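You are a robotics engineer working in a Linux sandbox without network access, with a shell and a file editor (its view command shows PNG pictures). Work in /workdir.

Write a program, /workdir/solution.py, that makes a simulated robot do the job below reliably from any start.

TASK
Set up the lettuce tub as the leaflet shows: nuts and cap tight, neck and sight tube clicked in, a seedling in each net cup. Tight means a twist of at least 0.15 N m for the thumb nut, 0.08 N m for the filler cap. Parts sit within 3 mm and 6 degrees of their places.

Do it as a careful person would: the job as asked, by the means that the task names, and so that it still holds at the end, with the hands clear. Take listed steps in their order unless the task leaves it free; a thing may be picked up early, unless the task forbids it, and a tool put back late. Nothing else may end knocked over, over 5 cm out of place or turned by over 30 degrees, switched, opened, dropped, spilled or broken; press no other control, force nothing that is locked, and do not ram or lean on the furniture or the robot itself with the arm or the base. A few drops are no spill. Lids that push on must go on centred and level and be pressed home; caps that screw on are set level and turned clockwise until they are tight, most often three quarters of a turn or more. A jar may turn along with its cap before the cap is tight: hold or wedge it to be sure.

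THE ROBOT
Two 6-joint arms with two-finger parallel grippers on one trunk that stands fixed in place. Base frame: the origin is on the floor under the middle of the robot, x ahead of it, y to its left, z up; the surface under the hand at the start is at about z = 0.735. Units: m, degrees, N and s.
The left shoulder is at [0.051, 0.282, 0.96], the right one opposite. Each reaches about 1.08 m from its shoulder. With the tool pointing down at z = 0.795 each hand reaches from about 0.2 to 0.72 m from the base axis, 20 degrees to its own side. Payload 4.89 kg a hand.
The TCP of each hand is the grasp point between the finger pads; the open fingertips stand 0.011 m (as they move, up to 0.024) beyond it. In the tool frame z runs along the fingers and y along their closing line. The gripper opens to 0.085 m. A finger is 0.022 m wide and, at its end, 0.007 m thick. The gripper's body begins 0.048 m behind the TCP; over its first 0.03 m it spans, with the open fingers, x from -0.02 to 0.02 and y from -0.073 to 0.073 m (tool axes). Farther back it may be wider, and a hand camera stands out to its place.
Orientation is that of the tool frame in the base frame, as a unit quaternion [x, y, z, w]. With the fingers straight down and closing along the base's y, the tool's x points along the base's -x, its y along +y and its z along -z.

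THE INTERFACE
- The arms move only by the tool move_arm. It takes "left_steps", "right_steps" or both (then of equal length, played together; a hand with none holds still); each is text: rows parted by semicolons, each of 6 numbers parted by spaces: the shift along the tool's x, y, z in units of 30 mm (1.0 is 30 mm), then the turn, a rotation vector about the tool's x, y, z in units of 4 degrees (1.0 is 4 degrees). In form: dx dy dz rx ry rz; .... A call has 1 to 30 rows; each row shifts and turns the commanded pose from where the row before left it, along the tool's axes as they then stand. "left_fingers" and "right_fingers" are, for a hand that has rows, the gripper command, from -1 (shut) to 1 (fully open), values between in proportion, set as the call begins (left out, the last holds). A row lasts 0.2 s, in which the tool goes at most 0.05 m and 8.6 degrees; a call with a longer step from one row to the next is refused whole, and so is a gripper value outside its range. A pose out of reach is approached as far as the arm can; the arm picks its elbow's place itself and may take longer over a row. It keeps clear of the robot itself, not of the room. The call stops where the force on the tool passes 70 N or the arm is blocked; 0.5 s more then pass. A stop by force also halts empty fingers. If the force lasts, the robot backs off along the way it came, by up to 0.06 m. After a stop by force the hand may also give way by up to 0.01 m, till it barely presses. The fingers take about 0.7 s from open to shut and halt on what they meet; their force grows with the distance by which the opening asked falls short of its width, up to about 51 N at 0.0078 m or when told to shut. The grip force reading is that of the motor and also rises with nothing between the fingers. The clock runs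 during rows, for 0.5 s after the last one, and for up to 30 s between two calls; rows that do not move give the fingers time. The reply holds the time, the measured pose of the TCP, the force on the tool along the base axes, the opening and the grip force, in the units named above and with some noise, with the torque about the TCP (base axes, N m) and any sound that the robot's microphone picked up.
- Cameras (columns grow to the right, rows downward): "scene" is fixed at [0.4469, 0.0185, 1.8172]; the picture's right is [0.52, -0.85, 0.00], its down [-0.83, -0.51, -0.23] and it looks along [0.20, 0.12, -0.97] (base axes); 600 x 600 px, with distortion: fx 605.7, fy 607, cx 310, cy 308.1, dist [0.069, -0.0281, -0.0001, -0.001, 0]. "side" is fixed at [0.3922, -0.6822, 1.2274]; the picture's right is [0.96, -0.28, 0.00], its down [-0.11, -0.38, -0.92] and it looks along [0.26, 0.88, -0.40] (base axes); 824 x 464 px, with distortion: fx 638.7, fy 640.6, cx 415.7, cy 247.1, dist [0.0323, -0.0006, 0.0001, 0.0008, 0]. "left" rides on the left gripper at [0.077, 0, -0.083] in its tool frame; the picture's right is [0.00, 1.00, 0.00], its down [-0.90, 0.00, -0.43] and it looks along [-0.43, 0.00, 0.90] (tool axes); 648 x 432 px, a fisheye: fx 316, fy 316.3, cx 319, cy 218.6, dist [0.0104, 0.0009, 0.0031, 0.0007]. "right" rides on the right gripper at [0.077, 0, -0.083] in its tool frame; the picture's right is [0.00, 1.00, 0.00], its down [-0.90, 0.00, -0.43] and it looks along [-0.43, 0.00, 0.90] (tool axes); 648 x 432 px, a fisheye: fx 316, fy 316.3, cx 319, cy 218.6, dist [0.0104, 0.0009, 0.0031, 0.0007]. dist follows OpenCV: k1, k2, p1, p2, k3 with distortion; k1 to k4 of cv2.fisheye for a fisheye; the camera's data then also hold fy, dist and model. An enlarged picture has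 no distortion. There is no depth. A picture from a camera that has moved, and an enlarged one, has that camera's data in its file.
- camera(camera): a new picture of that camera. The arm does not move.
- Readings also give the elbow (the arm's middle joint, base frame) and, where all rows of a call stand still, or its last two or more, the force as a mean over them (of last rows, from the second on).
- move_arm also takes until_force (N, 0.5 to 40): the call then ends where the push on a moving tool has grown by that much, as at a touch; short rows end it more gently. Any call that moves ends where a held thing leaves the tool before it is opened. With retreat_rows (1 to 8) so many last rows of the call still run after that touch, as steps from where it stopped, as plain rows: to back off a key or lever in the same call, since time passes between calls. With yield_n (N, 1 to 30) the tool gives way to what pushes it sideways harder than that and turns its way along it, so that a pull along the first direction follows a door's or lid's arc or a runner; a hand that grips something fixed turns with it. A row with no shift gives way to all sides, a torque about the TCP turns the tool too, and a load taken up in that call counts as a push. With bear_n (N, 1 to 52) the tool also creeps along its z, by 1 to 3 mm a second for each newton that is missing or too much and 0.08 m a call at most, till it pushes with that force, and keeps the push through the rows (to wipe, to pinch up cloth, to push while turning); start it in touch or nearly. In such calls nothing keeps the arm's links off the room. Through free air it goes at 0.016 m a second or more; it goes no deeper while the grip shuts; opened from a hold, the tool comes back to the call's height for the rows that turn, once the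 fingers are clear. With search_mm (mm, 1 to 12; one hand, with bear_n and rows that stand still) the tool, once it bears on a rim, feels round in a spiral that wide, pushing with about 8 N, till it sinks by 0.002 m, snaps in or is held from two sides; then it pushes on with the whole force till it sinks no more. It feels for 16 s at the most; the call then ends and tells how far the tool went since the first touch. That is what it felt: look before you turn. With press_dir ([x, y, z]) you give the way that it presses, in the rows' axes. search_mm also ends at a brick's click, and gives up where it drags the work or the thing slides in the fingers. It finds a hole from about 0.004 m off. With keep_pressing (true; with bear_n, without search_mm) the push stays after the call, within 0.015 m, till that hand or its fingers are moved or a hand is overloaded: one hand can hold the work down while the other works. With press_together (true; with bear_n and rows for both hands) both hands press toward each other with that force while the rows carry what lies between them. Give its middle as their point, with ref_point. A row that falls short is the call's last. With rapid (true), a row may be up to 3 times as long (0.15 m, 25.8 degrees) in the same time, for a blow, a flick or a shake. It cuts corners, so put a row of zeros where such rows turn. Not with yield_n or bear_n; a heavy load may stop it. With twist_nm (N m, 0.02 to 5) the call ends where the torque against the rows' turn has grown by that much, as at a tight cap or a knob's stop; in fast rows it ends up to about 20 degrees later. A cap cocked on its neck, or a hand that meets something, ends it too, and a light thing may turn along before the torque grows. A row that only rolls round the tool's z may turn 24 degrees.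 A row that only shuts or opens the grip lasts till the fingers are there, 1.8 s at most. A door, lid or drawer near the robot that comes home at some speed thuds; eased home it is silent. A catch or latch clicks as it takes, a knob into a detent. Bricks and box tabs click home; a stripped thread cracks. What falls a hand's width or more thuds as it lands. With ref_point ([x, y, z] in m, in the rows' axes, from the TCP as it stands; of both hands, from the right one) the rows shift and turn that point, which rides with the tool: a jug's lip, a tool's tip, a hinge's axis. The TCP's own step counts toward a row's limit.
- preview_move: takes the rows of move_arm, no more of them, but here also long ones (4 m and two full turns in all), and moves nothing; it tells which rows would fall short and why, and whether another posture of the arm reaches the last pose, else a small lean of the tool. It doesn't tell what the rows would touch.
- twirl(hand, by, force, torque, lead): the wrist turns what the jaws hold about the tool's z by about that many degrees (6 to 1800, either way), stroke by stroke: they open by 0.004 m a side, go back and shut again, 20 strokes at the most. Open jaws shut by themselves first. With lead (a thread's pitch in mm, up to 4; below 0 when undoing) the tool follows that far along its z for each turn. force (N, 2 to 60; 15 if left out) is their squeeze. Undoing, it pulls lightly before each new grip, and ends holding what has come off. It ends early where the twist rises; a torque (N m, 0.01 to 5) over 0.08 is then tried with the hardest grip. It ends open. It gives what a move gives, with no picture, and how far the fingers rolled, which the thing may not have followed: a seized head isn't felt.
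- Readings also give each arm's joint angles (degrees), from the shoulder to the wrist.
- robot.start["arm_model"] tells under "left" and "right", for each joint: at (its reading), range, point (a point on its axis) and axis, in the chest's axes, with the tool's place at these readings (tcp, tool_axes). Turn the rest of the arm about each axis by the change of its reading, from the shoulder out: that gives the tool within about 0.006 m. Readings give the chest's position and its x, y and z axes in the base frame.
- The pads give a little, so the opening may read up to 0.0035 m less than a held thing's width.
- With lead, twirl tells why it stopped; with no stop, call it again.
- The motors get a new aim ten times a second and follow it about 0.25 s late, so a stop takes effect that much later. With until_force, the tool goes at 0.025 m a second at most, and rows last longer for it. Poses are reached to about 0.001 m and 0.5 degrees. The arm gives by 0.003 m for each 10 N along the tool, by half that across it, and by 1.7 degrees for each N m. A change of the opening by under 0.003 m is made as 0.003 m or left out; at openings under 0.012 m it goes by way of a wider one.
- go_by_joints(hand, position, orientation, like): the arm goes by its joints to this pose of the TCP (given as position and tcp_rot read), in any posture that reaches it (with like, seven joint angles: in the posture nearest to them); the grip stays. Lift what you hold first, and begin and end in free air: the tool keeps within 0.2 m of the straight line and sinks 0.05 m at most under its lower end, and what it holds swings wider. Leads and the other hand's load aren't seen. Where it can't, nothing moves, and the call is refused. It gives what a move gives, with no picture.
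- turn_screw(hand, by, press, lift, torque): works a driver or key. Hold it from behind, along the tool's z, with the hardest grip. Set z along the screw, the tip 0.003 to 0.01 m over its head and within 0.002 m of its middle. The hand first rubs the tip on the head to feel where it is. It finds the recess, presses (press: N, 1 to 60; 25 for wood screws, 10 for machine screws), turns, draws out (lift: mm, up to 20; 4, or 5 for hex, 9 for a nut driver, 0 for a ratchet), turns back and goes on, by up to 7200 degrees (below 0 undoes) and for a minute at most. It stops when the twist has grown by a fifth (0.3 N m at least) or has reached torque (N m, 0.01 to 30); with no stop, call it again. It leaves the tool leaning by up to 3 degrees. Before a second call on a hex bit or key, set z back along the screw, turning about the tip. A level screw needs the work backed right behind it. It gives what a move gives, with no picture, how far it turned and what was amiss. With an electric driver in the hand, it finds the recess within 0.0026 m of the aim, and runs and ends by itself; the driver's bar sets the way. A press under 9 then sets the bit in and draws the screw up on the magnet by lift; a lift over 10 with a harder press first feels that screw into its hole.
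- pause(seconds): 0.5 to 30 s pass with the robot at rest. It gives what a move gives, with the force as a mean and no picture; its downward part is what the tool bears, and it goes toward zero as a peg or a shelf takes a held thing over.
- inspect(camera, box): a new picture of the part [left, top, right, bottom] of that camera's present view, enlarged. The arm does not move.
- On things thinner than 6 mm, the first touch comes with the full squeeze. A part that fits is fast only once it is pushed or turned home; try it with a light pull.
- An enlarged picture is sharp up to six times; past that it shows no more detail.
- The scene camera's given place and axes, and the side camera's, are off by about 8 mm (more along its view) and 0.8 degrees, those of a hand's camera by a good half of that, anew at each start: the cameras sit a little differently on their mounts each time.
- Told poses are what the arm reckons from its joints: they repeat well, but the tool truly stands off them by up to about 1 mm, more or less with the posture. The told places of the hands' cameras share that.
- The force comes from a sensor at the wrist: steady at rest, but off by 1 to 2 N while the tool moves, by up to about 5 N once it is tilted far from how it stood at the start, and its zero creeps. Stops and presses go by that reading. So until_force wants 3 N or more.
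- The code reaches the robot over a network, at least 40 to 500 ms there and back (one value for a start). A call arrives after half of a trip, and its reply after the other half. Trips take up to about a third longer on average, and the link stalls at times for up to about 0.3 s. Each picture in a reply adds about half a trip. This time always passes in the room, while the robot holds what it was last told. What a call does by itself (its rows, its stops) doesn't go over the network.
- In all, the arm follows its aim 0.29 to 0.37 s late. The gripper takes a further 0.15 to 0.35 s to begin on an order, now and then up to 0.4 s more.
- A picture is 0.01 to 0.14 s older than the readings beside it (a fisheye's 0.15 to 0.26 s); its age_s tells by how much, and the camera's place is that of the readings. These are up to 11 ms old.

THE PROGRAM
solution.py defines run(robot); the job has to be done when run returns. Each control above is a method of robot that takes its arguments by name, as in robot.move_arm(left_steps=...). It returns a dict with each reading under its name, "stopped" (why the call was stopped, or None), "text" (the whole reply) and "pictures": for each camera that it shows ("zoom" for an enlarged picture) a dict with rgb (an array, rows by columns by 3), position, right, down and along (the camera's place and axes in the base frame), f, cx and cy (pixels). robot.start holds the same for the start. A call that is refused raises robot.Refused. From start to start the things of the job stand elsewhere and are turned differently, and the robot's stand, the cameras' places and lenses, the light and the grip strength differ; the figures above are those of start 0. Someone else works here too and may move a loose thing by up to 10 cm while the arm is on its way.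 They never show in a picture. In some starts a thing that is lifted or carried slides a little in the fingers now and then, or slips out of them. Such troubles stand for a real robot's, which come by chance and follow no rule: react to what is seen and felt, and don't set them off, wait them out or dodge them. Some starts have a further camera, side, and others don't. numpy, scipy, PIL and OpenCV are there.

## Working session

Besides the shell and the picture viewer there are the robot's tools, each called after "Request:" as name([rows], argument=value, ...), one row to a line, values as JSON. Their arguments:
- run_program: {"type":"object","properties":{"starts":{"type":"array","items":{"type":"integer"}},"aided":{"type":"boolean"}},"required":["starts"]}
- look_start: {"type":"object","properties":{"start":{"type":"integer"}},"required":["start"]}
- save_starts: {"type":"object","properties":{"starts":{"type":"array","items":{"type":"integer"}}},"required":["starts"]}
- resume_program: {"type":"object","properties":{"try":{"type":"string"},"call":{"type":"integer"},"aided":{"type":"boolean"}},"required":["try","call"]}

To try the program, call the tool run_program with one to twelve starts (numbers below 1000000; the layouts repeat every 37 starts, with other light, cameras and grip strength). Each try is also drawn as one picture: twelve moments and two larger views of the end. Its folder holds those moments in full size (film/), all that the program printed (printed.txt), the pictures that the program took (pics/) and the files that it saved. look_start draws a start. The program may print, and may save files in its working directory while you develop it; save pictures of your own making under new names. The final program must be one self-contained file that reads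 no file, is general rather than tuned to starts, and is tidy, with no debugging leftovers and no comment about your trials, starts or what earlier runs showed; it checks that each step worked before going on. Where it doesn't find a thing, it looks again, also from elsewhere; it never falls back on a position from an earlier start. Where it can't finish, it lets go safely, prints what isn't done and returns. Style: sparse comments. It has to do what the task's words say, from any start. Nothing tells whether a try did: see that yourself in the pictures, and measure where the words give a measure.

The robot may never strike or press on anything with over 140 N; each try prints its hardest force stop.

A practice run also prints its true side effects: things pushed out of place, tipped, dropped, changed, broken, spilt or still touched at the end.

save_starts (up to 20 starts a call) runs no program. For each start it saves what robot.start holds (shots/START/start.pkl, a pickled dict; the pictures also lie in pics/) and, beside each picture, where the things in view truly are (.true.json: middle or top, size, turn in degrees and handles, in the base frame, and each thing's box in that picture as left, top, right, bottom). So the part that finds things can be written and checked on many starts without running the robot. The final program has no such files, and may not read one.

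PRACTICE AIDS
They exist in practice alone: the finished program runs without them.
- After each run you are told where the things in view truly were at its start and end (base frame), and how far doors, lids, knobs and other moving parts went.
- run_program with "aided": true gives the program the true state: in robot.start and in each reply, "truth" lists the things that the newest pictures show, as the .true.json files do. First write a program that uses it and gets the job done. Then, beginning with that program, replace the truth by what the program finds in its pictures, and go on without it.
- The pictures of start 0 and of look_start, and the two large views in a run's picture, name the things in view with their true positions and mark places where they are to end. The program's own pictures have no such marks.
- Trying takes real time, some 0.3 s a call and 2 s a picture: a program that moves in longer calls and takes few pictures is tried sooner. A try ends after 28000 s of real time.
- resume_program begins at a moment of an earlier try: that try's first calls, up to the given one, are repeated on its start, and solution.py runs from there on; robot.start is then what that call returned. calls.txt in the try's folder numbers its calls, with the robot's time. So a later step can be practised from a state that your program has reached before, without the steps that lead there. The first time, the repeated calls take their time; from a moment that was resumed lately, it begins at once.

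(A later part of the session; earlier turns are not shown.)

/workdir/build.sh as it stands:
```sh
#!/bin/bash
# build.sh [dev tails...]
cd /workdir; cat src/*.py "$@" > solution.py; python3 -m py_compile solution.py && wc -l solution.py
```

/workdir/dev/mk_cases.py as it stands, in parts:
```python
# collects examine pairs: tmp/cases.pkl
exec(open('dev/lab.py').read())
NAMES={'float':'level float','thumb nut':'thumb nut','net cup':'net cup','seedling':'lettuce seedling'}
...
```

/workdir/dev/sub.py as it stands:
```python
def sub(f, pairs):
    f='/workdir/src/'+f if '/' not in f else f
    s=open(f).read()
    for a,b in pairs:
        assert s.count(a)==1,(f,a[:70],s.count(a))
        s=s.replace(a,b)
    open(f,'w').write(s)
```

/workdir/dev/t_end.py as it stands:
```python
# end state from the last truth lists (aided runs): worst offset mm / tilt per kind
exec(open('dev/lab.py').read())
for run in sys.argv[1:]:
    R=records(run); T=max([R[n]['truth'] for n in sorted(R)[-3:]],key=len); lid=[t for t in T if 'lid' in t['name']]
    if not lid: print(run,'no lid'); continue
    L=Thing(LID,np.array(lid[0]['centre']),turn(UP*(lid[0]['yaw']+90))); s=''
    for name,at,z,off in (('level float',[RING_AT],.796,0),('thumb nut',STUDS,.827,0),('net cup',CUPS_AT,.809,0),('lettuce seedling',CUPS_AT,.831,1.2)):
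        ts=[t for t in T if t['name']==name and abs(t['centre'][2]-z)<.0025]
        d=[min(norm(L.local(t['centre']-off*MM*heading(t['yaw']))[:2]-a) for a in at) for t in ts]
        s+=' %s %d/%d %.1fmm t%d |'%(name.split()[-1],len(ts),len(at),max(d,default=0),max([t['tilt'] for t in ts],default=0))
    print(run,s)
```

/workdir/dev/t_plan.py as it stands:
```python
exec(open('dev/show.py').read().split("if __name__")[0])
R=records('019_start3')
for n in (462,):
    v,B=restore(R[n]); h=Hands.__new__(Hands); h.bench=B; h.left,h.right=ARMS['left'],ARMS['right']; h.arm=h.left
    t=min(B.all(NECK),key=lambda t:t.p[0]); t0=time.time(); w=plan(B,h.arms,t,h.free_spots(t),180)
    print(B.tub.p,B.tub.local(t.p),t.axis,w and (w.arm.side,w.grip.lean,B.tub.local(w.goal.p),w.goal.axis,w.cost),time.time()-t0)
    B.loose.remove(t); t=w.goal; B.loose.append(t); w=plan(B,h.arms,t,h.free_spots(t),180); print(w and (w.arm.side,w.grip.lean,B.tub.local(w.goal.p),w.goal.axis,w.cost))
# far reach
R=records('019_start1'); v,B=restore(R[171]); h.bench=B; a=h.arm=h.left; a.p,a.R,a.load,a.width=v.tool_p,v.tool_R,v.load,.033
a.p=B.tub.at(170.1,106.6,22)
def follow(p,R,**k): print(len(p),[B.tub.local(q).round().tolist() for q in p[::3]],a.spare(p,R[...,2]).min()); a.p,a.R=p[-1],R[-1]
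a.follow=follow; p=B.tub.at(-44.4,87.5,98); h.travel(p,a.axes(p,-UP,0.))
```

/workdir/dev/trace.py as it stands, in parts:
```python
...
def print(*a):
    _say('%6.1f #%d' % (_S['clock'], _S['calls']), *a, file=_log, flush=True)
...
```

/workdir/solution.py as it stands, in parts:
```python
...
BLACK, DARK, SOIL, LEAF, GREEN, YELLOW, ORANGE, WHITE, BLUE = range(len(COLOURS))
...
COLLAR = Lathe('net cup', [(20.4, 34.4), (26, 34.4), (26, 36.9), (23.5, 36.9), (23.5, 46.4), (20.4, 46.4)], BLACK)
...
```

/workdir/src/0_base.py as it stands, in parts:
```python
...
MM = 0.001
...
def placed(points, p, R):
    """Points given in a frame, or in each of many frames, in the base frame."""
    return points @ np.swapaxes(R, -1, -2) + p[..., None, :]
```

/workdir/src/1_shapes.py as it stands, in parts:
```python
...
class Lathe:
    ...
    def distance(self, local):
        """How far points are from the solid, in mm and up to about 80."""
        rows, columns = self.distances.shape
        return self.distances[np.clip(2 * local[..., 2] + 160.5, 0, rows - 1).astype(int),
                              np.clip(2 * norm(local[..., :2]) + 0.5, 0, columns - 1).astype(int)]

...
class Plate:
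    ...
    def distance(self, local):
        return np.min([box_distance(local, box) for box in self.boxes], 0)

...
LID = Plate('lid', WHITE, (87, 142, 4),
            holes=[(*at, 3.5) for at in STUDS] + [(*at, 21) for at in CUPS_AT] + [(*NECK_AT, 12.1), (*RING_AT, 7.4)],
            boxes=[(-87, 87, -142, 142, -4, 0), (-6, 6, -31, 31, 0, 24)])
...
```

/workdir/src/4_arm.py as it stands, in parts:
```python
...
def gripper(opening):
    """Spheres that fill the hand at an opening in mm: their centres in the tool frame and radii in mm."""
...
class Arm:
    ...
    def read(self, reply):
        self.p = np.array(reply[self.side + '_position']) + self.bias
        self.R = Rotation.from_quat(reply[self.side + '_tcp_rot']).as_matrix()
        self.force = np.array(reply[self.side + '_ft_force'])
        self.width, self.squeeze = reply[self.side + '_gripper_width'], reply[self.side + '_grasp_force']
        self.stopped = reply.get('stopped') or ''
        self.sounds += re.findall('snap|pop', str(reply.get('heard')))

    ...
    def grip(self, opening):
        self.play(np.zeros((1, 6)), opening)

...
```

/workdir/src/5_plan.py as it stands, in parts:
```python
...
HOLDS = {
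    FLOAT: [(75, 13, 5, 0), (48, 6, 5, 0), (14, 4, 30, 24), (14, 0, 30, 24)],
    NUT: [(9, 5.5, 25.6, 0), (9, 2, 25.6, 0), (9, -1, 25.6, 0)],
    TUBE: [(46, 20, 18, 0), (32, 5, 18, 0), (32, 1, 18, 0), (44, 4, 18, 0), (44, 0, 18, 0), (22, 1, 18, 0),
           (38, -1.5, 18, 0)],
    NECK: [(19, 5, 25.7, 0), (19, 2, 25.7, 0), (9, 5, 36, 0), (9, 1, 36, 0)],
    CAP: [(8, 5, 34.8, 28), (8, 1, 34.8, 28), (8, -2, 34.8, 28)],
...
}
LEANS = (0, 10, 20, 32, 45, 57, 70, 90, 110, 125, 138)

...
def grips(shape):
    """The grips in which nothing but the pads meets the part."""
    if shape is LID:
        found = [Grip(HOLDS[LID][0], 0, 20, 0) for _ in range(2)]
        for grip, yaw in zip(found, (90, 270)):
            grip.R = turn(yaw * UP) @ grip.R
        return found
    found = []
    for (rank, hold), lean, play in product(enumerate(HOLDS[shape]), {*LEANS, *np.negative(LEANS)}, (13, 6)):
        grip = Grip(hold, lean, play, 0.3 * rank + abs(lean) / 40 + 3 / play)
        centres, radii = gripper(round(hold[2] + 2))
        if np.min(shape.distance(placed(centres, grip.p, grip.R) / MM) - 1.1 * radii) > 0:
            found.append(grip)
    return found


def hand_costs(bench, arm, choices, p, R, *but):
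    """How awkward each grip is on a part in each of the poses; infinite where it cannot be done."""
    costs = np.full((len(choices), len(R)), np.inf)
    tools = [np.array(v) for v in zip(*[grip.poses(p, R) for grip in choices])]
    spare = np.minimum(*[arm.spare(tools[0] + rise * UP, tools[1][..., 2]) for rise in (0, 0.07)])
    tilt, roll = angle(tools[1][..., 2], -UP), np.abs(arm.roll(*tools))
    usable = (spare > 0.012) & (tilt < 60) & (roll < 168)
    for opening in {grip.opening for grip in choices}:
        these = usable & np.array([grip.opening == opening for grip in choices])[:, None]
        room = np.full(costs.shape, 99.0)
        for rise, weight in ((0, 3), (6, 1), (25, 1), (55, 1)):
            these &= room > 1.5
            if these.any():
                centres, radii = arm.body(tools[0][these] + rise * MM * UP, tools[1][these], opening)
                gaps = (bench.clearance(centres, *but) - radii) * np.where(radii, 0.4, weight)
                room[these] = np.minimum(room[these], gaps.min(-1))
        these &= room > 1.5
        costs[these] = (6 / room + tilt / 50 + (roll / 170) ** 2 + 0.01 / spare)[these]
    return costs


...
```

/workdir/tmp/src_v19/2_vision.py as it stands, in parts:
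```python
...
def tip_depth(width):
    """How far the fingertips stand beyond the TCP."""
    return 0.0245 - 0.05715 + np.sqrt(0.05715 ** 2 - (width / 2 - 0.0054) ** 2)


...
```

View /workdir/tmp/s.png

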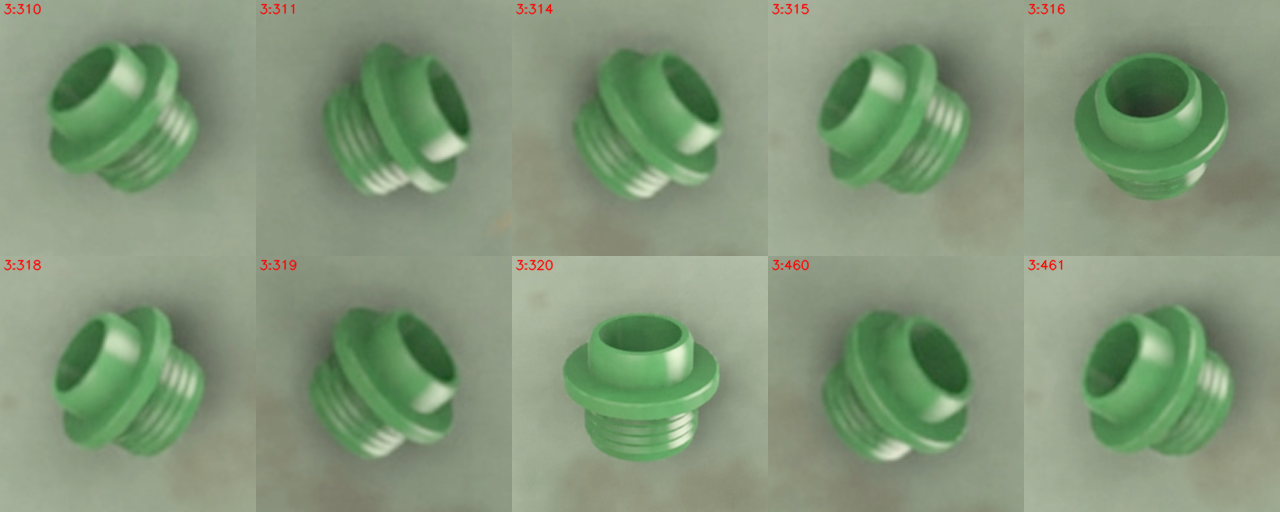

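```bash
cd /workdir && python3 - <<'E'
exec(open('dev/lab.py').read())
def summ(S): 
    d={}
    for g in grips(S):
        if g.lean>=0 and g.opening-g.width>.01: d.setdefault((round((g.p[2]-g.R[2,2]*(g.p[0]/g.R[0,2] if abs(g.R[0,2])>.01 else 0))/MM) if 0 else round(g.cost-abs(g.lean)/40-3/13,1)),[]).append(g.lean)
    return {round(k/.3):sorted(v) for k,v in d.items()}
for S in HOLDS:
    if S is not LID: print('old',S.name,summ(S))
exec(open('dev/sub.py').read())
sub('5_plan.py',[
("NECK: [(19, 5, 25.7, 0), (19, 2, 25.7, 0), (9, 5, 36, 0), (9, 1, 36, 0)]","NECK: [(19, 5, 25.7, 0), (23.5, 3, 25.7, 0), (9, 5, 36, 0), (9, 1, 36, 0)]"),
("LEANS = (0, 10, 20, 32, 45, 57, 70, 90, 110, 125, 138)","LEANS = (0, 10, 20, 32, 45, 55, 63, 72, 90, 110, 125, 138)"),
("""        centres, radii = gripper(round(hold[2] + 2))
        if np.min(shape.distance(placed(centres, grip.p, grip.R) / MM) - 1.1 * radii) > 0:
""","""        centres, radii = gripper(round(hold[2] + 2))
        pad = np.array(list(product(range(-11, 12), [hold[2] / 2 + 1], tip_depth(grip.width) / MM - np.arange(30))))
        gaps = shape.distance(placed(np.r_[centres, pad * MM], grip.p, grip.R) / MM)
        if np.min(gaps - 1.1 * np.pad(radii, (0, len(pad)))) > 0:
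"""),
("(tilt < 60)","(tilt < 65)")])
exec(open('dev/lab.py').read())
for S in HOLDS:
    if S is not LID: print('new',S.name,summ(S))
E
cat dev/t_study.py dev/mk_cases.py
```

```text
old float {0: [0, 10, 20, 32, 45, 57, 70, 90, 110, 125, 138], 1: [20, 32, 45, 57, 70, 90, 110], 2: [10, 20, 32, 45, 57, 70, 90, 110, 125, 138], 3: [10, 20, 32, 45, 57, 70, 90, 110, 125, 138]}
old thumb nut {0: [0, 10, 20, 32, 45, 57, 70, 90, 110, 125, 138], 1: [0, 10, 20, 32, 45, 57, 70, 90, 110, 125, 138], 2: [0, 10, 20, 32, 45, 57, 70, 90, 110, 125, 138]}
old sight tube {0: [32, 45, 57, 70, 90, 110, 125, 138], 1: [10, 20, 32, 45, 57, 70, 90, 110, 125, 138], 2: [0, 10, 20, 32, 45, 57, 70, 90, 110, 125, 138], 3: [0, 10, 20, 32, 45, 57, 70, 90, 110, 125, 138], 4: [0, 10, 20, 32, 45, 57, 70, 90, 110, 125, 138], 5: [20, 32, 45, 57, 70], 6: [0, 10, 20, 32, 45, 57, 70, 90, 110, 125, 138]}
old filler neck {0: [0, 10, 20, 57], 1: [0, 10, 20, 32, 125, 138], 2: [0, 10, 20, 32, 45, 57, 70, 90, 110, 125, 138], 3: [0, 10, 20, 32, 45, 57, 70, 90, 110, 125, 138]}
old filler cap {0: [0, 10, 20, 32, 45, 57, 70, 90, 110, 125, 138], 1: [0, 10, 20, 32, 45, 57, 70, 90, 110, 125, 138], 2: [0, 10, 20, 32, 45, 57, 70, 90, 110, 125, 138]}
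old net cup {0: [0, 10, 20, 90, 110, 125, 138], 1: [0, 10, 20, 32, 45, 57, 70, 90, 110, 125, 138], 2: [0, 10, 20, 32, 45, 57, 70, 90, 110, 125, 138], 3: [0, 10, 20, 32, 45, 57, 70, 90, 110, 125, 138]}
old seedling {0: [0, 10, 20, 32, 45, 57, 70, 90, 110, 125, 138], 1: [0, 10, 20, 32, 45, 57, 70, 90, 110, 125, 138], 2: [0, 10, 20, 32, 45, 57, 70, 90, 110, 125, 138]}
new float {0: [0, 10, 20, 32, 45, 55, 63, 72, 90, 110, 125, 138], 1: [20, 32, 45, 55, 63, 72, 90, 110], 2: [10, 20, 32, 45, 55, 63, 72, 90, 110, 125, 138], 3: [10, 20, 32, 45, 55, 63, 72, 90, 110, 125, 138]}
new thumb nut {0: [0, 10, 20, 32, 45, 55, 63, 72, 90, 110, 125, 138], 1: [0, 10, 20, 32, 45, 55, 63, 72, 90, 110, 125, 138], 2: [0, 10, 20, 32, 45, 55, 63, 72, 90, 110, 125, 138]}
new sight tube {0: [32, 45, 55, 63, 72, 90, 110, 125, 138], 1: [10, 20, 32, 45, 55, 63, 72, 90, 110, 125], 2: [0, 10, 20, 32, 45, 55, 63, 72, 90, 110, 125], 3: [0, 10, 20, 32, 45, 55, 63, 72, 90, 110, 125, 138], 4: [0, 10, 20, 32, 45, 55, 63, 72, 90, 110, 125, 138], 5: [20, 32, 45, 55, 63], 6: [0, 10, 20, 32, 45, 55, 63, 72, 90, 110, 125, 138]}
new filler neck {0: [0, 10, 20], 1: [0, 10, 20, 32, 45, 55, 63, 72, 90], 2: [0, 10, 20, 32, 45, 55, 63, 72, 90, 110, 125, 138], 3: [0, 10, 20, 32, 45, 55, 63, 72, 90, 110, 125, 138]}
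new filler cap {0: [0, 10, 20, 32, 45, 55, 63, 72, 90, 110, 125, 138], 1: [0, 10, 20, 32, 45, 55, 63, 72, 90, 110, 125, 138], 2: [0, 10, 20, 32, 45, 55, 63, 72, 90, 110, 125, 138]}
new net cup {0: [0, 10], 1: [0, 10, 20, 32], 2: [0, 10, 20, 32, 45, 55, 63, 72, 90, 110, 125, 138], 3: [0, 10, 20, 32, 45, 55, 63, 72, 90, 110, 125, 138]}
new seedling {0: [0, 10, 20, 32, 45, 55, 63, 72, 90, 110, 125, 138], 1: [0, 10, 20, 32, 45, 55, 63, 72, 90, 110, 125, 138], 2: [0, 10, 20, 32, 45, 55, 63, 72, 90, 110, 125, 138]}
# t_study.py shape.. : replays examine on the cases
exec(open('dev/show.py').read().split("if __name__")[0])
from multiprocessing import Pool
cases=pickle.load(open('tmp/cases.pkl','rb'))
def replay(c):
    sh=SHAPES[c['shape']]; va,_=restore(c['a']); vb,B=restore(c['b'])
    B.leaflet.p,B.leaflet.R=pickle.load(open('tmp/leaflets.pkl','rb')).get(c['run'],(B.leaflet.p,B.leaflet.R))
    h=Hands.__new__(Hands); h.bench=B; h.views=[va,vb]; h.flopped=[]
    return h.pick_out(sh,c['b']['centre']),va,vb,B
def one(i):
    c=cases[i]; t0=time.process_time(); t,va,vb,B=replay(c); T=c['truth']
    s='%3d %s %s:%d '%(i,c['shape'].split()[-1],c['run'][:3]+c['run'][9:].rjust(3),c['a']['n'])
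    if not t: return i,s+'None',True,None
    s+='%s t%.0f s%.2f'%(B.tub.local(t.p).round(1),t.tilt,t.score); bad=False
    if T:
        mid=t.at(0,0,42) if t.shape is SEEDLING else t.middle
        e=(mid-T['centre'])/MM; s+=' err %s T%d'%(e.round(1),T['tilt']); bad=norm(e)>3.5 or abs(t.tilt-T['tilt'])>6
    else: s+=' old '+c['old'].split('@')[-1]
    ims=[]
    for v in (va,vb):
        im,M=crop(v,t.middle,max(t.shape.radius*1.7,t.shape.height*.7)/MM,160); ims.append(label(over(im,M,v,t),'%d t%.0f'%(i,t.tilt)))
    return i,s+' %.1fs'%(time.process_time()-t0),bad,ims
if __name__=='__main__':
    idx=[i for i,c in enumerate(cases) if c['shape'].split()[-1] in sys.argv[1:] or str(i) in sys.argv[1:]]
    with Pool(2) as p: res=p.map(one,idx,1)
    show=[r for r in res if r[2] or 'all' in sys.argv]
    for r in show: print(r[1])
    print(sum(r[2] for r in res),'bad of',len(res))
    ims=[im for r in show if r[3] for im in r[3]][:48]
    if ims: tile(ims,8)
# collects examine pairs: tmp/cases.pkl
exec(open('dev/lab.py').read())
NAMES={'float':'level float','thumb nut':'thumb nut','net cup':'net cup','seedling':'lettuce seedling'}
SH={s.name.split()[-1]:s for s in SHAPES.values()}
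cases=[]
for run in sys.argv[1:]:
    R=records(run); count={}
    for l in open(f'runs/{run}/log.txt'):
        m=re.search(r'examine (\w+)@.* -> (.*) \[(\d+), (\d+)\]',l)
        if not m or m[1]=='lid': continue
        sh=SH[m[1]]; a,b=R[int(m[3])],R[int(m[4])]
        count[m[1]]=count.get(m[1],0)+1
        if count[m[1]]>{'tube':3,'neck':7,'cap':3,'cup':8,'seedling':3,'nut':10}.get(m[1],5): continue
        T=[t for t in (b['truth'] or []) if t['name']==NAMES.get(sh.name)]
        t=min(T,key=lambda t:norm(t['centre']-b['centre']),default=None)
        c=R.get(int(m[4])+1); c=c if c and norm(c['centre']-b['centre'])<0.04 and c['w']<0.08 else None
        cases.append(dict(run=run,shape=sh.name,a=a,b=b,c=c,truth=t,old=m[2]))
pickle.dump(cases,open('tmp/cases.pkl','wb'))
import collections; print(collections.Counter(c['shape'] for c in cases))
```

```bash
cd /workdir && cp tmp/cases.pkl tmp/cases_all.pkl && sed -e "s/{'tube':3,'neck':7,'cap':3,'cup':8,'seedling':3,'nut':10}.get(m\[1\],5)/{'neck':22}.get(m[1],0)/" dev/mk_cases.py > dev/mk_cases2.py && python3 dev/mk_cases2.py 019_start3 019_start9 019_start6 && python3 dev/t_study.py neck all | cut -c1-110; cp tmp/cases.pkl tmp/cases_neck.pkl; cp tmp/cases_all.pkl tmp/cases.pkl; python3 dev/t_plan.py
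```

```text
Counter({'filler neck': 31})
  0 neck 019  3:278 [ 235.2 -379.9  -59.2] t105 s0.84 old [ 235.2 -379.9  -60.2] t105 s0.83 2.6s
  1 neck 019  3:282 [-219.6  -62.8  -59.3] t104 s0.88 old [-219.5  -62.8  -60.3] t104 s0.89 1.7s
  2 neck 019  3:286 [-217.6  120.3  -59.5] t102 s0.82 old [-217.5  120.2  -60.5] t102 s0.83 0.6s
  3 neck 019  3:290 [-218.9  -59.   -59.5] t102 s0.80 old [-219.   -59.1  -60.4] t103 s0.82 0.7s
  4 neck 019  3:294 [-219.9   31.3  -59.5] t102 s0.78 old [-219.6   31.   -60.3] t104 s0.82 0.7s
  5 neck 019  3:298 [-218.9  -59.4  -59.2] t105 s0.82 old [-219.   -59.3  -60.3] t104 s0.84 0.7s
  6 neck 019  3:302 [-219.3   31.5  -59.6] t101 s0.80 old [-219.3   31.5  -60.6] t101 s0.80 0.6s
  7 neck 019  3:306 [-219.2  -59.1  -59.2] t104 s0.81 old [-219.1  -59.2  -60.2] t105 s0.82 0.7s
  8 neck 019  3:310 [-220.5   31.6  -59.6] t101 s0.77 old [-220.4   31.6  -60.5] t102 s0.80 0.5s
  9 neck 019  3:314 [-218.8  -58.5  -59.4] t103 s0.81 old [-205.8  -62.2  -72.1] t14 s0.64 0.8s
 10 neck 019  3:318 [-218.3  -58.4  -59.2] t105 s0.84 old [-218.3  -58.4  -60.2] t104 s0.84 0.7s
 11 neck 019  3:322 [-219.1   30.8  -59.5] t102 s0.76 old [-218.9   30.6  -60.2] t104 s0.79 0.6s
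 12 neck 019  3:326 [-219.1  -58.3  -59.2] t104 s0.84 old [-219.2  -58.4  -60.2] t104 s0.84 0.7s
 13 neck 019  3:330 [-218.2   31.5  -59.3] t104 s0.80 old [-218.5   31.9  -60.5] t102 s0.79 0.6s
 14 neck 019  3:334 [-218.9  -58.8  -59.2] t105 s0.83 old [-218.9  -58.8  -60.2] t105 s0.83 0.7s
 15 neck 019  3:338 [-219.4   31.5  -59.5] t102 s0.77 old [-219.2   31.1  -60.2] t104 s0.80 0.7s
 16 neck 019  3:342 [-219.4  -59.   -59.3] t104 s0.84 old [-219.3  -59.1  -60.2] t104 s0.83 0.7s
 17 neck 019  3:346 [-219.2   30.5  -59.3] t104 s0.78 old None 0.6s
 18 neck 019  3:349 [-219.5   30.5  -59.5] t102 s0.76 old [-219.6   30.5  -60.6] t102 s0.78 0.7s
 19 neck 019  3:353 [-218.3  -59.2  -59.2] t104 s0.81 old [-218.4  -59.3  -60.2] t105 s0.80 0.7s
 20 neck 019  3:357 [-219.    31.8  -59.5] t102 s0.79 old [-219.    31.6  -60.5] t102 s0.79 0.5s
 21 neck 019  3:362 [-218.3  -58.8  -59.3] t104 s0.82 old [-218.4  -58.7  -60.4] t103 s0.81 0.8s
 22 neck 019  9:63 [ 216.4 -365.4  -73.1] t29 s0.85 old [ 216.4 -365.5  -73.1] t29 s0.85 0.8s
 23 neck 019  9:67 [ 216.8 -366.4  -73.3] t28 s0.83 old [ 216.7 -366.4  -73.2] t28 s0.85 1.2s
 24 neck 019  9:89 [ 217.6 -367.3  -73.4] t29 s0.83 old [ 217.6 -367.3  -73.6] t29 s0.84 0.6s
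 25 neck 019  9:93 [-204.2  -58.6  -79. ] t0 s0.98 old [-204.1  -58.2  -80. ] t0 s0.98 0.5s
 26 neck 019  6:60 [ 167.1 -372.9  -66.5] t0 s0.85 old [ 166.8 -373.   -66.3] t1 s0.84 1.1s
 27 neck 019  6:64 [ 167.1 -372.8  -66.5] t0 s0.85 old [ 166.9 -372.9  -66.6] t1 s0.84 0.8s
 28 neck 019  6:68 [ 167.1 -372.7  -66.5] t0 s0.85 old [ 166.8 -372.8  -66.3] t1 s0.83 0.5s
 29 neck 019  6:72 [ 167.  -372.7  -66.5] t0 s0.86 old [ 166.8 -372.8  -66.5] t1 s0.86 0.6s
 30 neck 019  6:76 [-206.3  -60.3  -79. ] t0 s0.97 old [-206.4  -60.   -80. ] t0 s0.97 0.5s
0 bad of 31
[0.61 0.23 0.82] [-215.84  -59.28  -58.79] [ 0.9  -0.25 -0.37] ('left', np.int64(-110), array([-199.17,   40.2 ,  -58.38]), array([-0.47, -0.81, -0.34]), np.float64(5.17309461595649)) 3.2307801246643066
('left', 63, array([-205.,  -60.,  -79.]), array([0., 0., 1.]), np.float64(7.266437882695578))
21 [[168.0, 107.0, 45.0], [160.0, 109.0, 115.0], [155.0, 110.0, 162.0], [99.0, 100.0, 162.0], [-9.0, 91.0, 162.0], [-44.0, 87.0, 162.0], [-44.0, 88.0, 98.0]] 0.006934192558029739
```

```bash
cd /workdir
./build.sh dev/trace.py && (python3 -m pyflakes solution.py 2>&1 | head; python3 - <<'E'
import ast,builtins,re
src=''.join(open(f).read() for f in sorted(__import__('glob').glob('src/*.py'))); t=ast.parse(src)
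defs=set(dir(builtins))
for n in ast.walk(t):
    if isinstance(n,ast.Name) and not isinstance(n.ctx,ast.Load): defs.add(n.id)
    if isinstance(n,(ast.FunctionDef,ast.ClassDef)): defs.add(n.name)
    if isinstance(n,ast.arg): defs.add(n.arg)
    if isinstance(n,ast.alias): defs.add(n.asname or n.name)
    if isinstance(n,ast.ExceptHandler): defs.add(n.name)
print('undefined',{n.id for n in ast.walk(t) if isinstance(n,ast.Name)}-defs)
own={n.name for n in ast.walk(t) if isinstance(n,ast.FunctionDef)}|{n.attr for n in ast.walk(t) if isinstance(n,ast.Attribute) and isinstance(n.ctx,ast.Store)}
print('attrs',{n.attr for n in ast.walk(t) if isinstance(n,ast.Attribute) and isinstance(n.value,ast.Name) and n.value.id in('self','arm','bench','job','view','way','goal','thing','grip')}-own)
print('unused',[w for w in sorted(own|{d for d in defs if d and d.isupper()}) if len(re.findall(r'\b%s\b'%w,src))<2])
print('long',[i+1 for i,l in enumerate(src.split('\n')) if len(l)>120])
E
)
```

```text
1658 solution.py
python3.13: No module named pyflakes
undefined set()
attrs set()
unused []
long []
```

Request:
run_program(starts=[1,2,3,5,8,9,10], aided=true)

```text
start 1: the program ran to its end; ended at 2910 s after 1311 calls; force stops 0; side effects: none; picture: runs/020_start1/film.png
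truly, at the start (base frame, m): level float middle [0.545, -0.2, 0.783], turned -170.0 degrees; holed tub lid middle [0.805, 0.41, 0.77], turned 0.0 degrees; net cup middle [0.76, -0.085, 0.767], turned -90.0 degrees; lettuce seedling middle [0.93, 0.304, 0.786], turned -90.0 degrees; net cup middle [0.482, -0.095, 0.758], turned 122.0 degrees; lettuce seedling middle [0.931, 0.235, 0.786], turned -23.0 degrees; net cup middle [0.731, -0.19, 0.767], turned 74.0 degrees; lettuce seedling middle [0.931, 0.166, 0.786], turned 44.0 degrees; net cup middle [0.85, -0.062, 0.767], turned -19.0 degrees; lettuce seedling middle [0.93, 0.096, 0.786], turned 111.0 degrees; net cup middle [0.845, -0.17, 0.767], turned -90.0 degrees; lettuce seedling middle [0.929, 0.025, 0.786], turned 178.0 degrees; net cup middle [0.929, -0.101, 0.767], turned 2.0 degrees; lettuce seedling middle [0.876, 0.095, 0.786], turned 89.0 degrees; thumb nut middle [0.691, -0.281, 0.751], turned -70.0 degrees; thumb nut middle [0.642, -0.27, 0.751], turned -4.0 degrees
truly, at the end (base frame, m): level float middle [0.707, 0.03, 0.796], turned -177.0 degrees; holed tub lid middle [0.759, 0.13, 0.83], turned -90.0 degrees; net cup middle [0.806, 0.219, 0.809], turned -48.0 degrees; lettuce seedling middle [0.713, 0.157, 0.831], turned 104.0 degrees; net cup middle [0.713, 0.156, 0.809], turned 134.0 degrees; lettuce seedling middle [0.806, 0.155, 0.831], turned -78.0 degrees; net cup middle [0.805, 0.094, 0.809], turned 86.0 degrees; lettuce seedling middle [0.806, 0.219, 0.831], turned -16.0 degrees; net cup middle [0.806, 0.156, 0.809], turned 70.0 degrees; lettuce seedling middle [0.714, 0.218, 0.831], turned -36.0 degrees; net cup middle [0.713, 0.094, 0.809], turned -74.0 degrees; lettuce seedling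 middle [0.804, 0.094, 0.831], turned -160.0 degrees; net cup middle [0.714, 0.219, 0.809], turned -2.0 degrees; lettuce seedling middle [0.714, 0.094, 0.831], turned 40.0 degrees; thumb nut middle [0.76, 0.258, 0.827], turned -86.0 degrees; thumb nut middle [0.759, 0.002, 0.827], turned 39.0 degrees

start 2: the program ran to its end; ended at 1837 s after 705 calls; force stops 0; side effects: none; picture: runs/020_start2/film.png
truly, at the start (base frame, m): level float middle [0.448, -0.235, 0.783], turned 2.0 degrees; holed tub lid middle [0.705, 0.41, 0.77], turned 0.0 degrees; net cup middle [0.639, -0.085, 0.767], turned 99.0 degrees; lettuce seedling middle [0.83, 0.304, 0.786], turned -90.0 degrees; net cup middle [0.495, -0.089, 0.758], turned -99.0 degrees; lettuce seedling middle [0.831, 0.234, 0.786], turned -23.0 degrees; net cup middle [0.668, -0.214, 0.767], turned -15.0 degrees; lettuce seedling middle [0.831, 0.166, 0.786], turned 44.0 degrees; net cup middle [0.745, -0.085, 0.767], turned -90.0 degrees; lettuce seedling middle [0.83, 0.096, 0.786], turned 111.0 degrees; net cup middle [0.911, -0.152, 0.756], turned -104.0 degrees; lettuce seedling middle [0.829, 0.025, 0.786], turned 178.0 degrees; net cup middle [0.745, -0.255, 0.767], turned -90.0 degrees; lettuce seedling middle [0.829, -0.046, 0.786], turned -115.0 degrees; thumb nut middle [0.433, -0.096, 0.742], turned -9.0 degrees; thumb nut middle [0.593, -0.228, 0.751], turned 134.0 degrees
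truly, at the end (base frame, m): level float middle [0.608, 0.028, 0.796], turned 17.0 degrees; holed tub lid middle [0.661, 0.13, 0.83], turned -90.0 degrees; net cup middle [0.707, 0.156, 0.809], turned -172.0 degrees; lettuce seedling middle [0.614, 0.092, 0.831], turned -76.0 degrees; net cup middle [0.707, 0.093, 0.809], turned -100.0 degrees; lettuce seedling middle [0.616, 0.155, 0.831], turned -49.0 degrees; net cup middle [0.616, 0.218, 0.809], turned 43.0 degrees; lettuce seedling middle [0.708, 0.156, 0.831], turned -77.0 degrees; net cup middle [0.708, 0.217, 0.809], turned -61.0 degrees; lettuce seedling middle [0.706, 0.217, 0.831], turned 160.0 degrees; net cup middle [0.615, 0.093, 0.809], turned -79.0 degrees; lettuce seedling middle [0.706, 0.095, 0.831], turned 88.0 degrees; net cup middle [0.615, 0.157, 0.809], turned -151.0 degrees; lettuce seedling middle [0.613, 0.219, 0.831], turned -151.0 degrees; thumb nut middle [0.661, 0.257, 0.827], turned -29.0 degrees; thumb nut middle [0.661, 0.001, 0.827], turned 105.0 degrees

start 3: the program ran to its end; ended at 1906 s after 791 calls; force stops 0; side effects: none; picture: runs/020_start3/film.png
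truly, at the start (base frame, m): level float middle [0.356, -0.01, 0.783], turned 4.0 degrees; holed tub lid middle [0.655, 0.51, 0.77], turned 0.0 degrees; net cup middle [0.592, -0.033, 0.767], turned 160.0 degrees; lettuce seedling middle [0.78, 0.404, 0.786], turned -90.0 degrees; net cup middle [0.422, -0.013, 0.758], turned -166.0 degrees; lettuce seedling middle [0.781, 0.334, 0.786], turned -23.0 degrees; net cup middle [0.651, -0.157, 0.767], turned 45.0 degrees; lettuce seedling middle [0.781, 0.266, 0.786], turned 44.0 degrees; net cup middle [0.684, 0.026, 0.767], turned -72.0 degrees; lettuce seedling middle [0.78, 0.196, 0.786], turned 111.0 degrees; net cup middle [0.723, -0.06, 0.767], turned 96.0 degrees; lettuce seedling middle [0.779, 0.125, 0.786], turned 178.0 degrees; net cup middle [0.739, -0.168, 0.767], turned -122.0 degrees; lettuce seedling middle [0.78, 0.054, 0.786], turned -115.0 degrees; thumb nut middle [0.555, -0.118, 0.751], turned 118.0 degrees; thumb nut middle [0.507, 0.011, 0.751], turned -109.0 degrees
truly, at the end (base frame, m): level float middle [0.558, 0.131, 0.796], turned -15.0 degrees; holed tub lid middle [0.61, 0.231, 0.83], turned -90.0 degrees; net cup middle [0.655, 0.319, 0.809], turned -172.0 degrees; lettuce seedling middle [0.563, 0.256, 0.831], turned -74.0 degrees; net cup middle [0.563, 0.319, 0.809], turned -138.0 degrees; lettuce seedling middle [0.656, 0.193, 0.831], turned -63.0 degrees; net cup middle [0.564, 0.257, 0.809], turned 41.0 degrees; lettuce seedling middle [0.656, 0.318, 0.831], turned -15.0 degrees; net cup middle [0.655, 0.257, 0.809], turned 17.0 degrees; lettuce seedling middle [0.778, 0.197, 0.786], turned 127.0 degrees; net cup middle [0.656, 0.195, 0.809], turned 81.0 degrees; lettuce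 seedling middle [0.656, 0.259, 0.831], turned 87.0 degrees; net cup middle [0.564, 0.194, 0.809], turned -77.0 degrees; lettuce seedling middle [0.563, 0.318, 0.831], turned -17.0 degrees; thumb nut middle [0.61, 0.103, 0.827], turned 80.0 degrees; thumb nut middle [0.61, 0.359, 0.827], turned -80.0 degrees

start 5: the program ran to its end; ended at 2102 s after 841 calls; force stops 0; side effects: lt plant4 broken; picture: runs/020_start5/film.png
truly, at the start (base frame, m): level float middle [0.68, -0.13, 0.792], turned -90.0 degrees; holed tub lid middle [0.805, 0.36, 0.77], turned 0.0 degrees; net cup middle [0.569, -0.265, 0.758], turned -96.0 degrees; lettuce seedling middle [0.93, 0.254, 0.786], turned -90.0 degrees; net cup middle [0.76, -0.195, 0.767], turned -22.0 degrees; lettuce seedling middle [0.931, 0.185, 0.786], turned -23.0 degrees; net cup middle [0.731, -0.299, 0.767], turned 62.0 degrees; lettuce seedling middle [0.931, 0.116, 0.786], turned 44.0 degrees; net cup middle [0.845, -0.135, 0.767], turned -90.0 degrees; lettuce seedling middle [0.93, 0.046, 0.786], turned 111.0 degrees; net cup middle [0.845, -0.22, 0.767], turned -90.0 degrees; lettuce seedling middle [0.929, -0.025, 0.786], turned 178.0 degrees; net cup middle [0.958, -0.187, 0.767], turned -1.0 degrees; lettuce seedling middle [0.783, -0.128, 0.786], turned -177.0 degrees; thumb nut middle [0.647, -0.184, 0.751], turned -88.0 degrees; thumb nut middle [0.486, -0.243, 0.742], turned -64.0 degrees
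truly, at the end (base frame, m): level float middle [0.707, -0.022, 0.796], turned -80.0 degrees; holed tub lid middle [0.759, 0.078, 0.83], turned -90.0 degrees; net cup middle [0.714, 0.104, 0.809], turned -109.0 degrees; lettuce seedling middle [0.804, 0.04, 0.831], turned -77.0 degrees; net cup middle [0.805, 0.103, 0.809], turned -23.0 degrees; lettuce seedling middle [0.715, 0.167, 0.831], turned -18.0 degrees; net cup middle [0.714, 0.167, 0.809], turned 106.0 degrees; lettuce seedling middle [0.806, 0.104, 0.831], turned 40.0 degrees; net cup middle [0.806, 0.166, 0.809], turned -38.0 degrees; lettuce seedling middle [0.714, 0.103, 0.831], turned -138.0 degrees; net cup middle [0.713, 0.042, 0.809], turned -61.0 degrees; lettuce seedling middle [0.929, -0.026, 0.786], turned 175.0 degrees; net cup middle [0.805, 0.041, 0.809], turned -47.0 degrees; lettuce seedling middle [0.804, 0.167, 0.831], turned 149.0 degrees; thumb nut middle [0.758, -0.05, 0.827], turned -68.0 degrees; thumb nut middle [0.759, 0.206, 0.827], turned -38.0 degrees

start 8: the program ran to its end; ended at 1530 s after 490 calls; force stops 0; side effects: none; picture: runs/020_start8/film.png
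truly, at the start (base frame, m): level float middle [0.492, -0.066, 0.783], turned -13.0 degrees; holed tub lid middle [0.705, 0.46, 0.77], turned 0.0 degrees; net cup middle [0.593, -0.132, 0.767], turned 100.0 degrees; lettuce seedling middle [0.83, 0.354, 0.786], turned -90.0 degrees; net cup middle [0.66, -0.12, 0.767], turned -90.0 degrees; lettuce seedling middle [0.794, 0.281, 0.786], turned -31.0 degrees; net cup middle [0.582, -0.211, 0.767], turned -92.0 degrees; lettuce seedling middle [0.831, 0.216, 0.786], turned 44.0 degrees; net cup middle [0.745, -0.035, 0.767], turned -90.0 degrees; lettuce seedling middle [0.83, 0.146, 0.786], turned 111.0 degrees; net cup middle [0.745, -0.12, 0.767], turned -90.0 degrees; lettuce seedling middle [0.829, 0.075, 0.786], turned 178.0 degrees; net cup middle [0.745, -0.205, 0.767], turned -90.0 degrees; lettuce seedling middle [0.812, -0.039, 0.786], turned 131.0 degrees; thumb nut middle [0.606, -0.074, 0.751], turned -164.0 degrees; thumb nut middle [0.666, -0.182, 0.751], turned -50.0 degrees
truly, at the end (base frame, m): level float middle [0.609, 0.078, 0.796], turned -12.0 degrees; holed tub lid middle [0.661, 0.179, 0.83], turned -90.0 degrees; net cup middle [0.615, 0.267, 0.809], turned 144.0 degrees; lettuce seedling middle [0.615, 0.142, 0.831], turned -75.0 degrees; net cup middle [0.707, 0.205, 0.809], turned -39.0 degrees; lettuce seedling middle [0.615, 0.204, 0.831], turned -77.0 degrees; net cup middle [0.615, 0.205, 0.809], turned -108.0 degrees; lettuce seedling middle [0.706, 0.142, 0.831], turned -94.0 degrees; net cup middle [0.707, 0.267, 0.809], turned -60.0 degrees; lettuce seedling middle [0.706, 0.268, 0.831], turned 162.0 degrees; net cup middle [0.707, 0.143, 0.809], turned -120.0 degrees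; lettuce seedling middle [0.708, 0.206, 0.831], turned 104.0 degrees; net cup middle [0.615, 0.143, 0.809], turned -45.0 degrees; lettuce seedling middle [0.613, 0.267, 0.831], turned 165.0 degrees; thumb nut middle [0.661, 0.307, 0.827], turned -100.0 degrees; thumb nut middle [0.661, 0.051, 0.827], turned -20.0 degrees

start 9: the program ran to its end; ended at 1645 s after 576 calls; force stops 0; side effects: none; picture: runs/020_start9/film.png
truly, at the start (base frame, m): level float middle [0.68, 0.02, 0.792], turned -90.0 degrees; holed tub lid middle [0.805, 0.51, 0.77], turned 0.0 degrees; net cup middle [0.571, 0.002, 0.758], turned -92.0 degrees; lettuce seedling middle [0.93, 0.404, 0.786], turned -90.0 degrees; net cup middle [0.769, -0.026, 0.767], turned 113.0 degrees; lettuce seedling middle [0.931, 0.334, 0.786], turned -23.0 degrees; net cup middle [0.502, -0.157, 0.758], turned -84.0 degrees; lettuce seedling middle [0.931, 0.266, 0.786], turned 44.0 degrees; net cup middle [0.845, 0.015, 0.767], turned -90.0 degrees; lettuce seedling middle [0.93, 0.196, 0.786], turned 111.0 degrees; net cup middle [0.845, -0.07, 0.767], turned -90.0 degrees; lettuce seedling middle [0.929, 0.125, 0.786], turned 178.0 degrees; net cup middle [0.845, -0.155, 0.767], turned -90.0 degrees; lettuce seedling middle [0.93, 0.054, 0.786], turned -115.0 degrees; thumb nut middle [0.742, -0.116, 0.751], turned -91.0 degrees; thumb nut middle [0.648, -0.183, 0.751], turned 7.0 degrees
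truly, at the end (base frame, m): level float middle [0.706, 0.128, 0.796], turned -95.0 degrees; holed tub lid middle [0.759, 0.227, 0.83], turned -91.0 degrees; net cup middle [0.807, 0.314, 0.809], turned -78.0 degrees; lettuce seedling middle [0.715, 0.191, 0.831], turned 41.0 degrees; net cup middle [0.804, 0.19, 0.809], turned 67.0 degrees; lettuce seedling middle [0.714, 0.252, 0.831], turned -65.0 degrees; net cup middle [0.714, 0.191, 0.809], turned 19.0 degrees; lettuce seedling middle [0.715, 0.315, 0.831], turned -16.0 degrees; net cup middle [0.806, 0.252, 0.809], turned -9.0 degrees; lettuce seedling middle [0.805, 0.315, 0.831], turned 161.0 degrees; net cup middle [0.714, 0.316, 0.809], turned -108.0 degrees; lettuce seedling middle [0.803, 0.19, 0.831], turned -151.0 degrees; net cup middle [0.714, 0.254, 0.809], turned -76.0 degrees; lettuce seedling middle [0.807, 0.251, 0.831], turned 10.0 degrees; thumb nut middle [0.76, 0.356, 0.827], turned -43.0 degrees; thumb nut middle [0.759, 0.1, 0.827], turned 27.0 degrees

start 10: the program ran to its end; ended at 1354 s after 505 calls; force stops 0; side effects: none; picture: runs/020_start10/film.png
truly, at the start (base frame, m): level float middle [0.522, 0.001, 0.783], turned -91.0 degrees; holed tub lid middle [0.755, 0.51, 0.77], turned 0.0 degrees; net cup middle [0.535, -0.143, 0.758], turned -106.0 degrees; lettuce seedling middle [0.88, 0.404, 0.786], turned -90.0 degrees; net cup middle [0.709, -0.018, 0.767], turned -90.0 degrees; lettuce seedling middle [0.881, 0.334, 0.786], turned -23.0 degrees; net cup middle [0.73, -0.146, 0.767], turned 108.0 degrees; lettuce seedling middle [0.834, 0.276, 0.786], turned 2.0 degrees; net cup middle [0.785, 0.029, 0.767], turned -134.0 degrees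; lettuce seedling middle [0.88, 0.196, 0.786], turned 111.0 degrees; net cup middle [0.795, -0.07, 0.767], turned -90.0 degrees; lettuce seedling middle [0.879, 0.125, 0.786], turned 178.0 degrees; net cup middle [0.806, -0.167, 0.767], turned -106.0 degrees; lettuce seedling middle [0.88, 0.054, 0.786], turned -115.0 degrees; thumb nut middle [0.578, -0.028, 0.746], turned 153.0 degrees; thumb nut middle [0.65, -0.17, 0.751], turned -125.0 degrees
truly, at the end (base frame, m): level float middle [0.658, 0.129, 0.796], turned -56.0 degrees; holed tub lid middle [0.711, 0.23, 0.83], turned -90.0 degrees; net cup middle [0.665, 0.317, 0.809], turned -72.0 degrees; lettuce seedling middle [0.668, 0.194, 0.831], turned 45.0 degrees; net cup middle [0.757, 0.193, 0.809], turned -90.0 degrees; lettuce seedling middle [0.757, 0.255, 0.831], turned -64.0 degrees; net cup middle [0.665, 0.255, 0.809], turned 108.0 degrees; lettuce seedling middle [0.667, 0.316, 0.831], turned -17.0 degrees; net cup middle [0.758, 0.317, 0.809], turned -88.0 degrees; lettuce seedling middle [0.757, 0.318, 0.831], turned 161.0 degrees; net cup middle [0.757, 0.256, 0.809], turned -30.0 degrees; lettuce seedling middle [0.757, 0.195, 0.831], turned 87.0 degrees; net cup middle [0.666, 0.194, 0.809], turned -62.0 degrees; lettuce seedling middle [0.665, 0.255, 0.831], turned 29.0 degrees; thumb nut middle [0.71, 0.101, 0.827], turned 127.0 degrees; thumb nut middle [0.71, 0.357, 0.827], turned -37.0 degrees
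```

```bash
cd /workdir; for s in 1 2 3 5 8 9 10; do echo "== $s"; cat runs/020_start$s/printed.txt | head -3 | cut -c1-200; grep -v '^        ' runs/020_start$s/log.txt | grep -e Trying -e 'end:' -e 'Stopped' -e Error | cut -c1-150 | head -24; done
```

```text
== 1
 161.4 #79 Trying again: the lid did not go in.
 915.4 #273 Trying again: the filler neck did not go in.
1243.2 #381 Trying again: the grip missed the net cup.
1280.6 #401 Trying again: the grip missed the net cup.
1446.7 #483 Trying again: the grip missed the net cup.
2081.1 #816 Trying again: no seedling is in sight.
2181.3 #875 Trying again: no seedling is in sight.
2372.1 #994 Trying again: no seedling is in sight.
2463.1 #1047 Trying again: no seedling is in sight.
2628.1 #1148 Trying again: no seedling is in sight.
2765.9 #1231 Trying again: no seedling is in sight.
2910.2 #1311 end: real 3764 s, cpu 157 s
== 2
1116.3 #344 Trying again: the grip missed the net cup.
1164.3 #366 Trying again: the grip missed the net cup.
1322.6 #447 Trying again: the grip missed the net cup.
1837.2 #705 end: real 2667 s, cpu 119 s
== 3
 761.5 #212 Trying again: the filler neck is no longer where it was.
 825.0 #246 Trying again: the grip missed the filler neck.
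1271.6 #429 Trying again: the seedling sits badly in the fingers.
1310.7 #453 Trying again: the seedling sits badly in the fingers.
1348.1 #476 Trying again: the seedling sits badly in the fingers.
1595.7 #609 Trying again: the seedling sits badly in the fingers.
1640.3 #635 Trying again: the seedling sits badly in the fingers.
1680.2 #658 Trying again: the seedling sits badly in the fingers.
1719.8 #681 Trying again: the seedling sits badly in the fingers.
1763.3 #707 Trying again: the seedling sits badly in the fingers.
1808.7 #734 Trying again: the seedling sits badly in the fingers.
1851.3 #759 Trying again: the seedling sits badly in the fingers.
1897.1 #786 Trying again: the seedling sits badly in the fingers.
1897.1 #786 Stopped: the seedling could not be fitted. Not fitted: seedling.
1906.4 #791 end: real 2677 s, cpu 96 s
== 5
 799.0 #218 Trying again: the filler neck did not go in.
 868.5 #246 Trying again: the filler neck did not go in.
1286.2 #402 Trying again: the grip missed the net cup.
1476.0 #498 Trying again: the seedling sits badly in the fingers.
1569.5 #548 Trying again: the seedling sits badly in the fingers.
1703.3 #618 Trying again: the seedling sits badly in the fingers.
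1800.8 #667 Trying again: the seedling sits badly in the fingers.
1843.8 #692 Trying again: the seedling sits badly in the fingers.
1885.4 #716 Trying again: the seedling sits badly in the fingers.
1927.1 #740 Trying again: the seedling sits badly in the fingers.
1968.3 #764 Trying again: the seedling sits badly in the fingers.
2009.1 #788 Trying again: the seedling sits badly in the fingers.
2050.3 #812 Trying again: the seedling sits badly in the fingers.
2091.2 #836 Trying again: the seedling sits badly in the fingers.
2091.2 #836 Stopped: the seedling could not be fitted. Not fitted: seedling.
2101.9 #841 end: real 3188 s, cpu 84 s
== 8
1529.7 #490 end: real 2224 s, cpu 58 s
== 9
1170.4 #339 Trying again: the grip missed the net cup.
1224.8 #363 Trying again: the hand did not arrive (stopped in row 7 (left hand): the held thing left the tool; the commanded pose is now the measured 
1645.4 #576 end: real 2589 s, cpu 69 s
== 10
1353.5 #505 end: real 2174 s, cpu 57 s
```

```bash
cd /workdir && python3 - <<'E'
s=open('dev/t_end.py').read()
s=s.replace("T=max([R[n]['truth'] for n in sorted(R)[-3:]],key=len)","T=max([R[n]['truth'] for n in sorted(R)[-8:]][::-1],key=len)")
open('dev/t_end.py','w').write(s)
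E
python3 dev/t_end.py 020_start{1,2,3,5,8,9,10}; grep -h -o "HEARD.*" runs/020*/log.txt | sort | uniq -c
```

```text
020_start1  float 1/1 0.0mm t0 | nut 2/2 1.0mm t0 | cup 6/6 1.4mm t0 | seedling 6/6 1.3mm t0 |
020_start2  float 1/1 2.2mm t0 | nut 2/2 1.0mm t0 | cup 6/6 1.4mm t0 | seedling 6/6 1.8mm t0 |
020_start3  float 1/1 0.0mm t0 | nut 2/2 0.0mm t0 | cup 6/6 1.0mm t0 | seedling 5/6 2.2mm t0 |
020_start5  float 1/1 0.0mm t0 | nut 2/2 1.0mm t0 | cup 6/6 1.4mm t0 | seedling 5/6 1.9mm t0 |
020_start8  float 1/1 1.0mm t0 | nut 2/2 0.0mm t0 | cup 6/6 0.0mm t0 | seedling 6/6 1.3mm t0 |
020_start9  float 1/1 0.7mm t0 | nut 2/2 2.4mm t0 | cup 6/6 1.8mm t0 | seedling 6/6 2.3mm t0 |
020_start10  float 1/1 1.4mm t0 | nut 2/2 1.4mm t0 | cup 6/6 1.4mm t0 | seedling 6/6 2.3mm t0 |
     14 HEARD 'snap'
```

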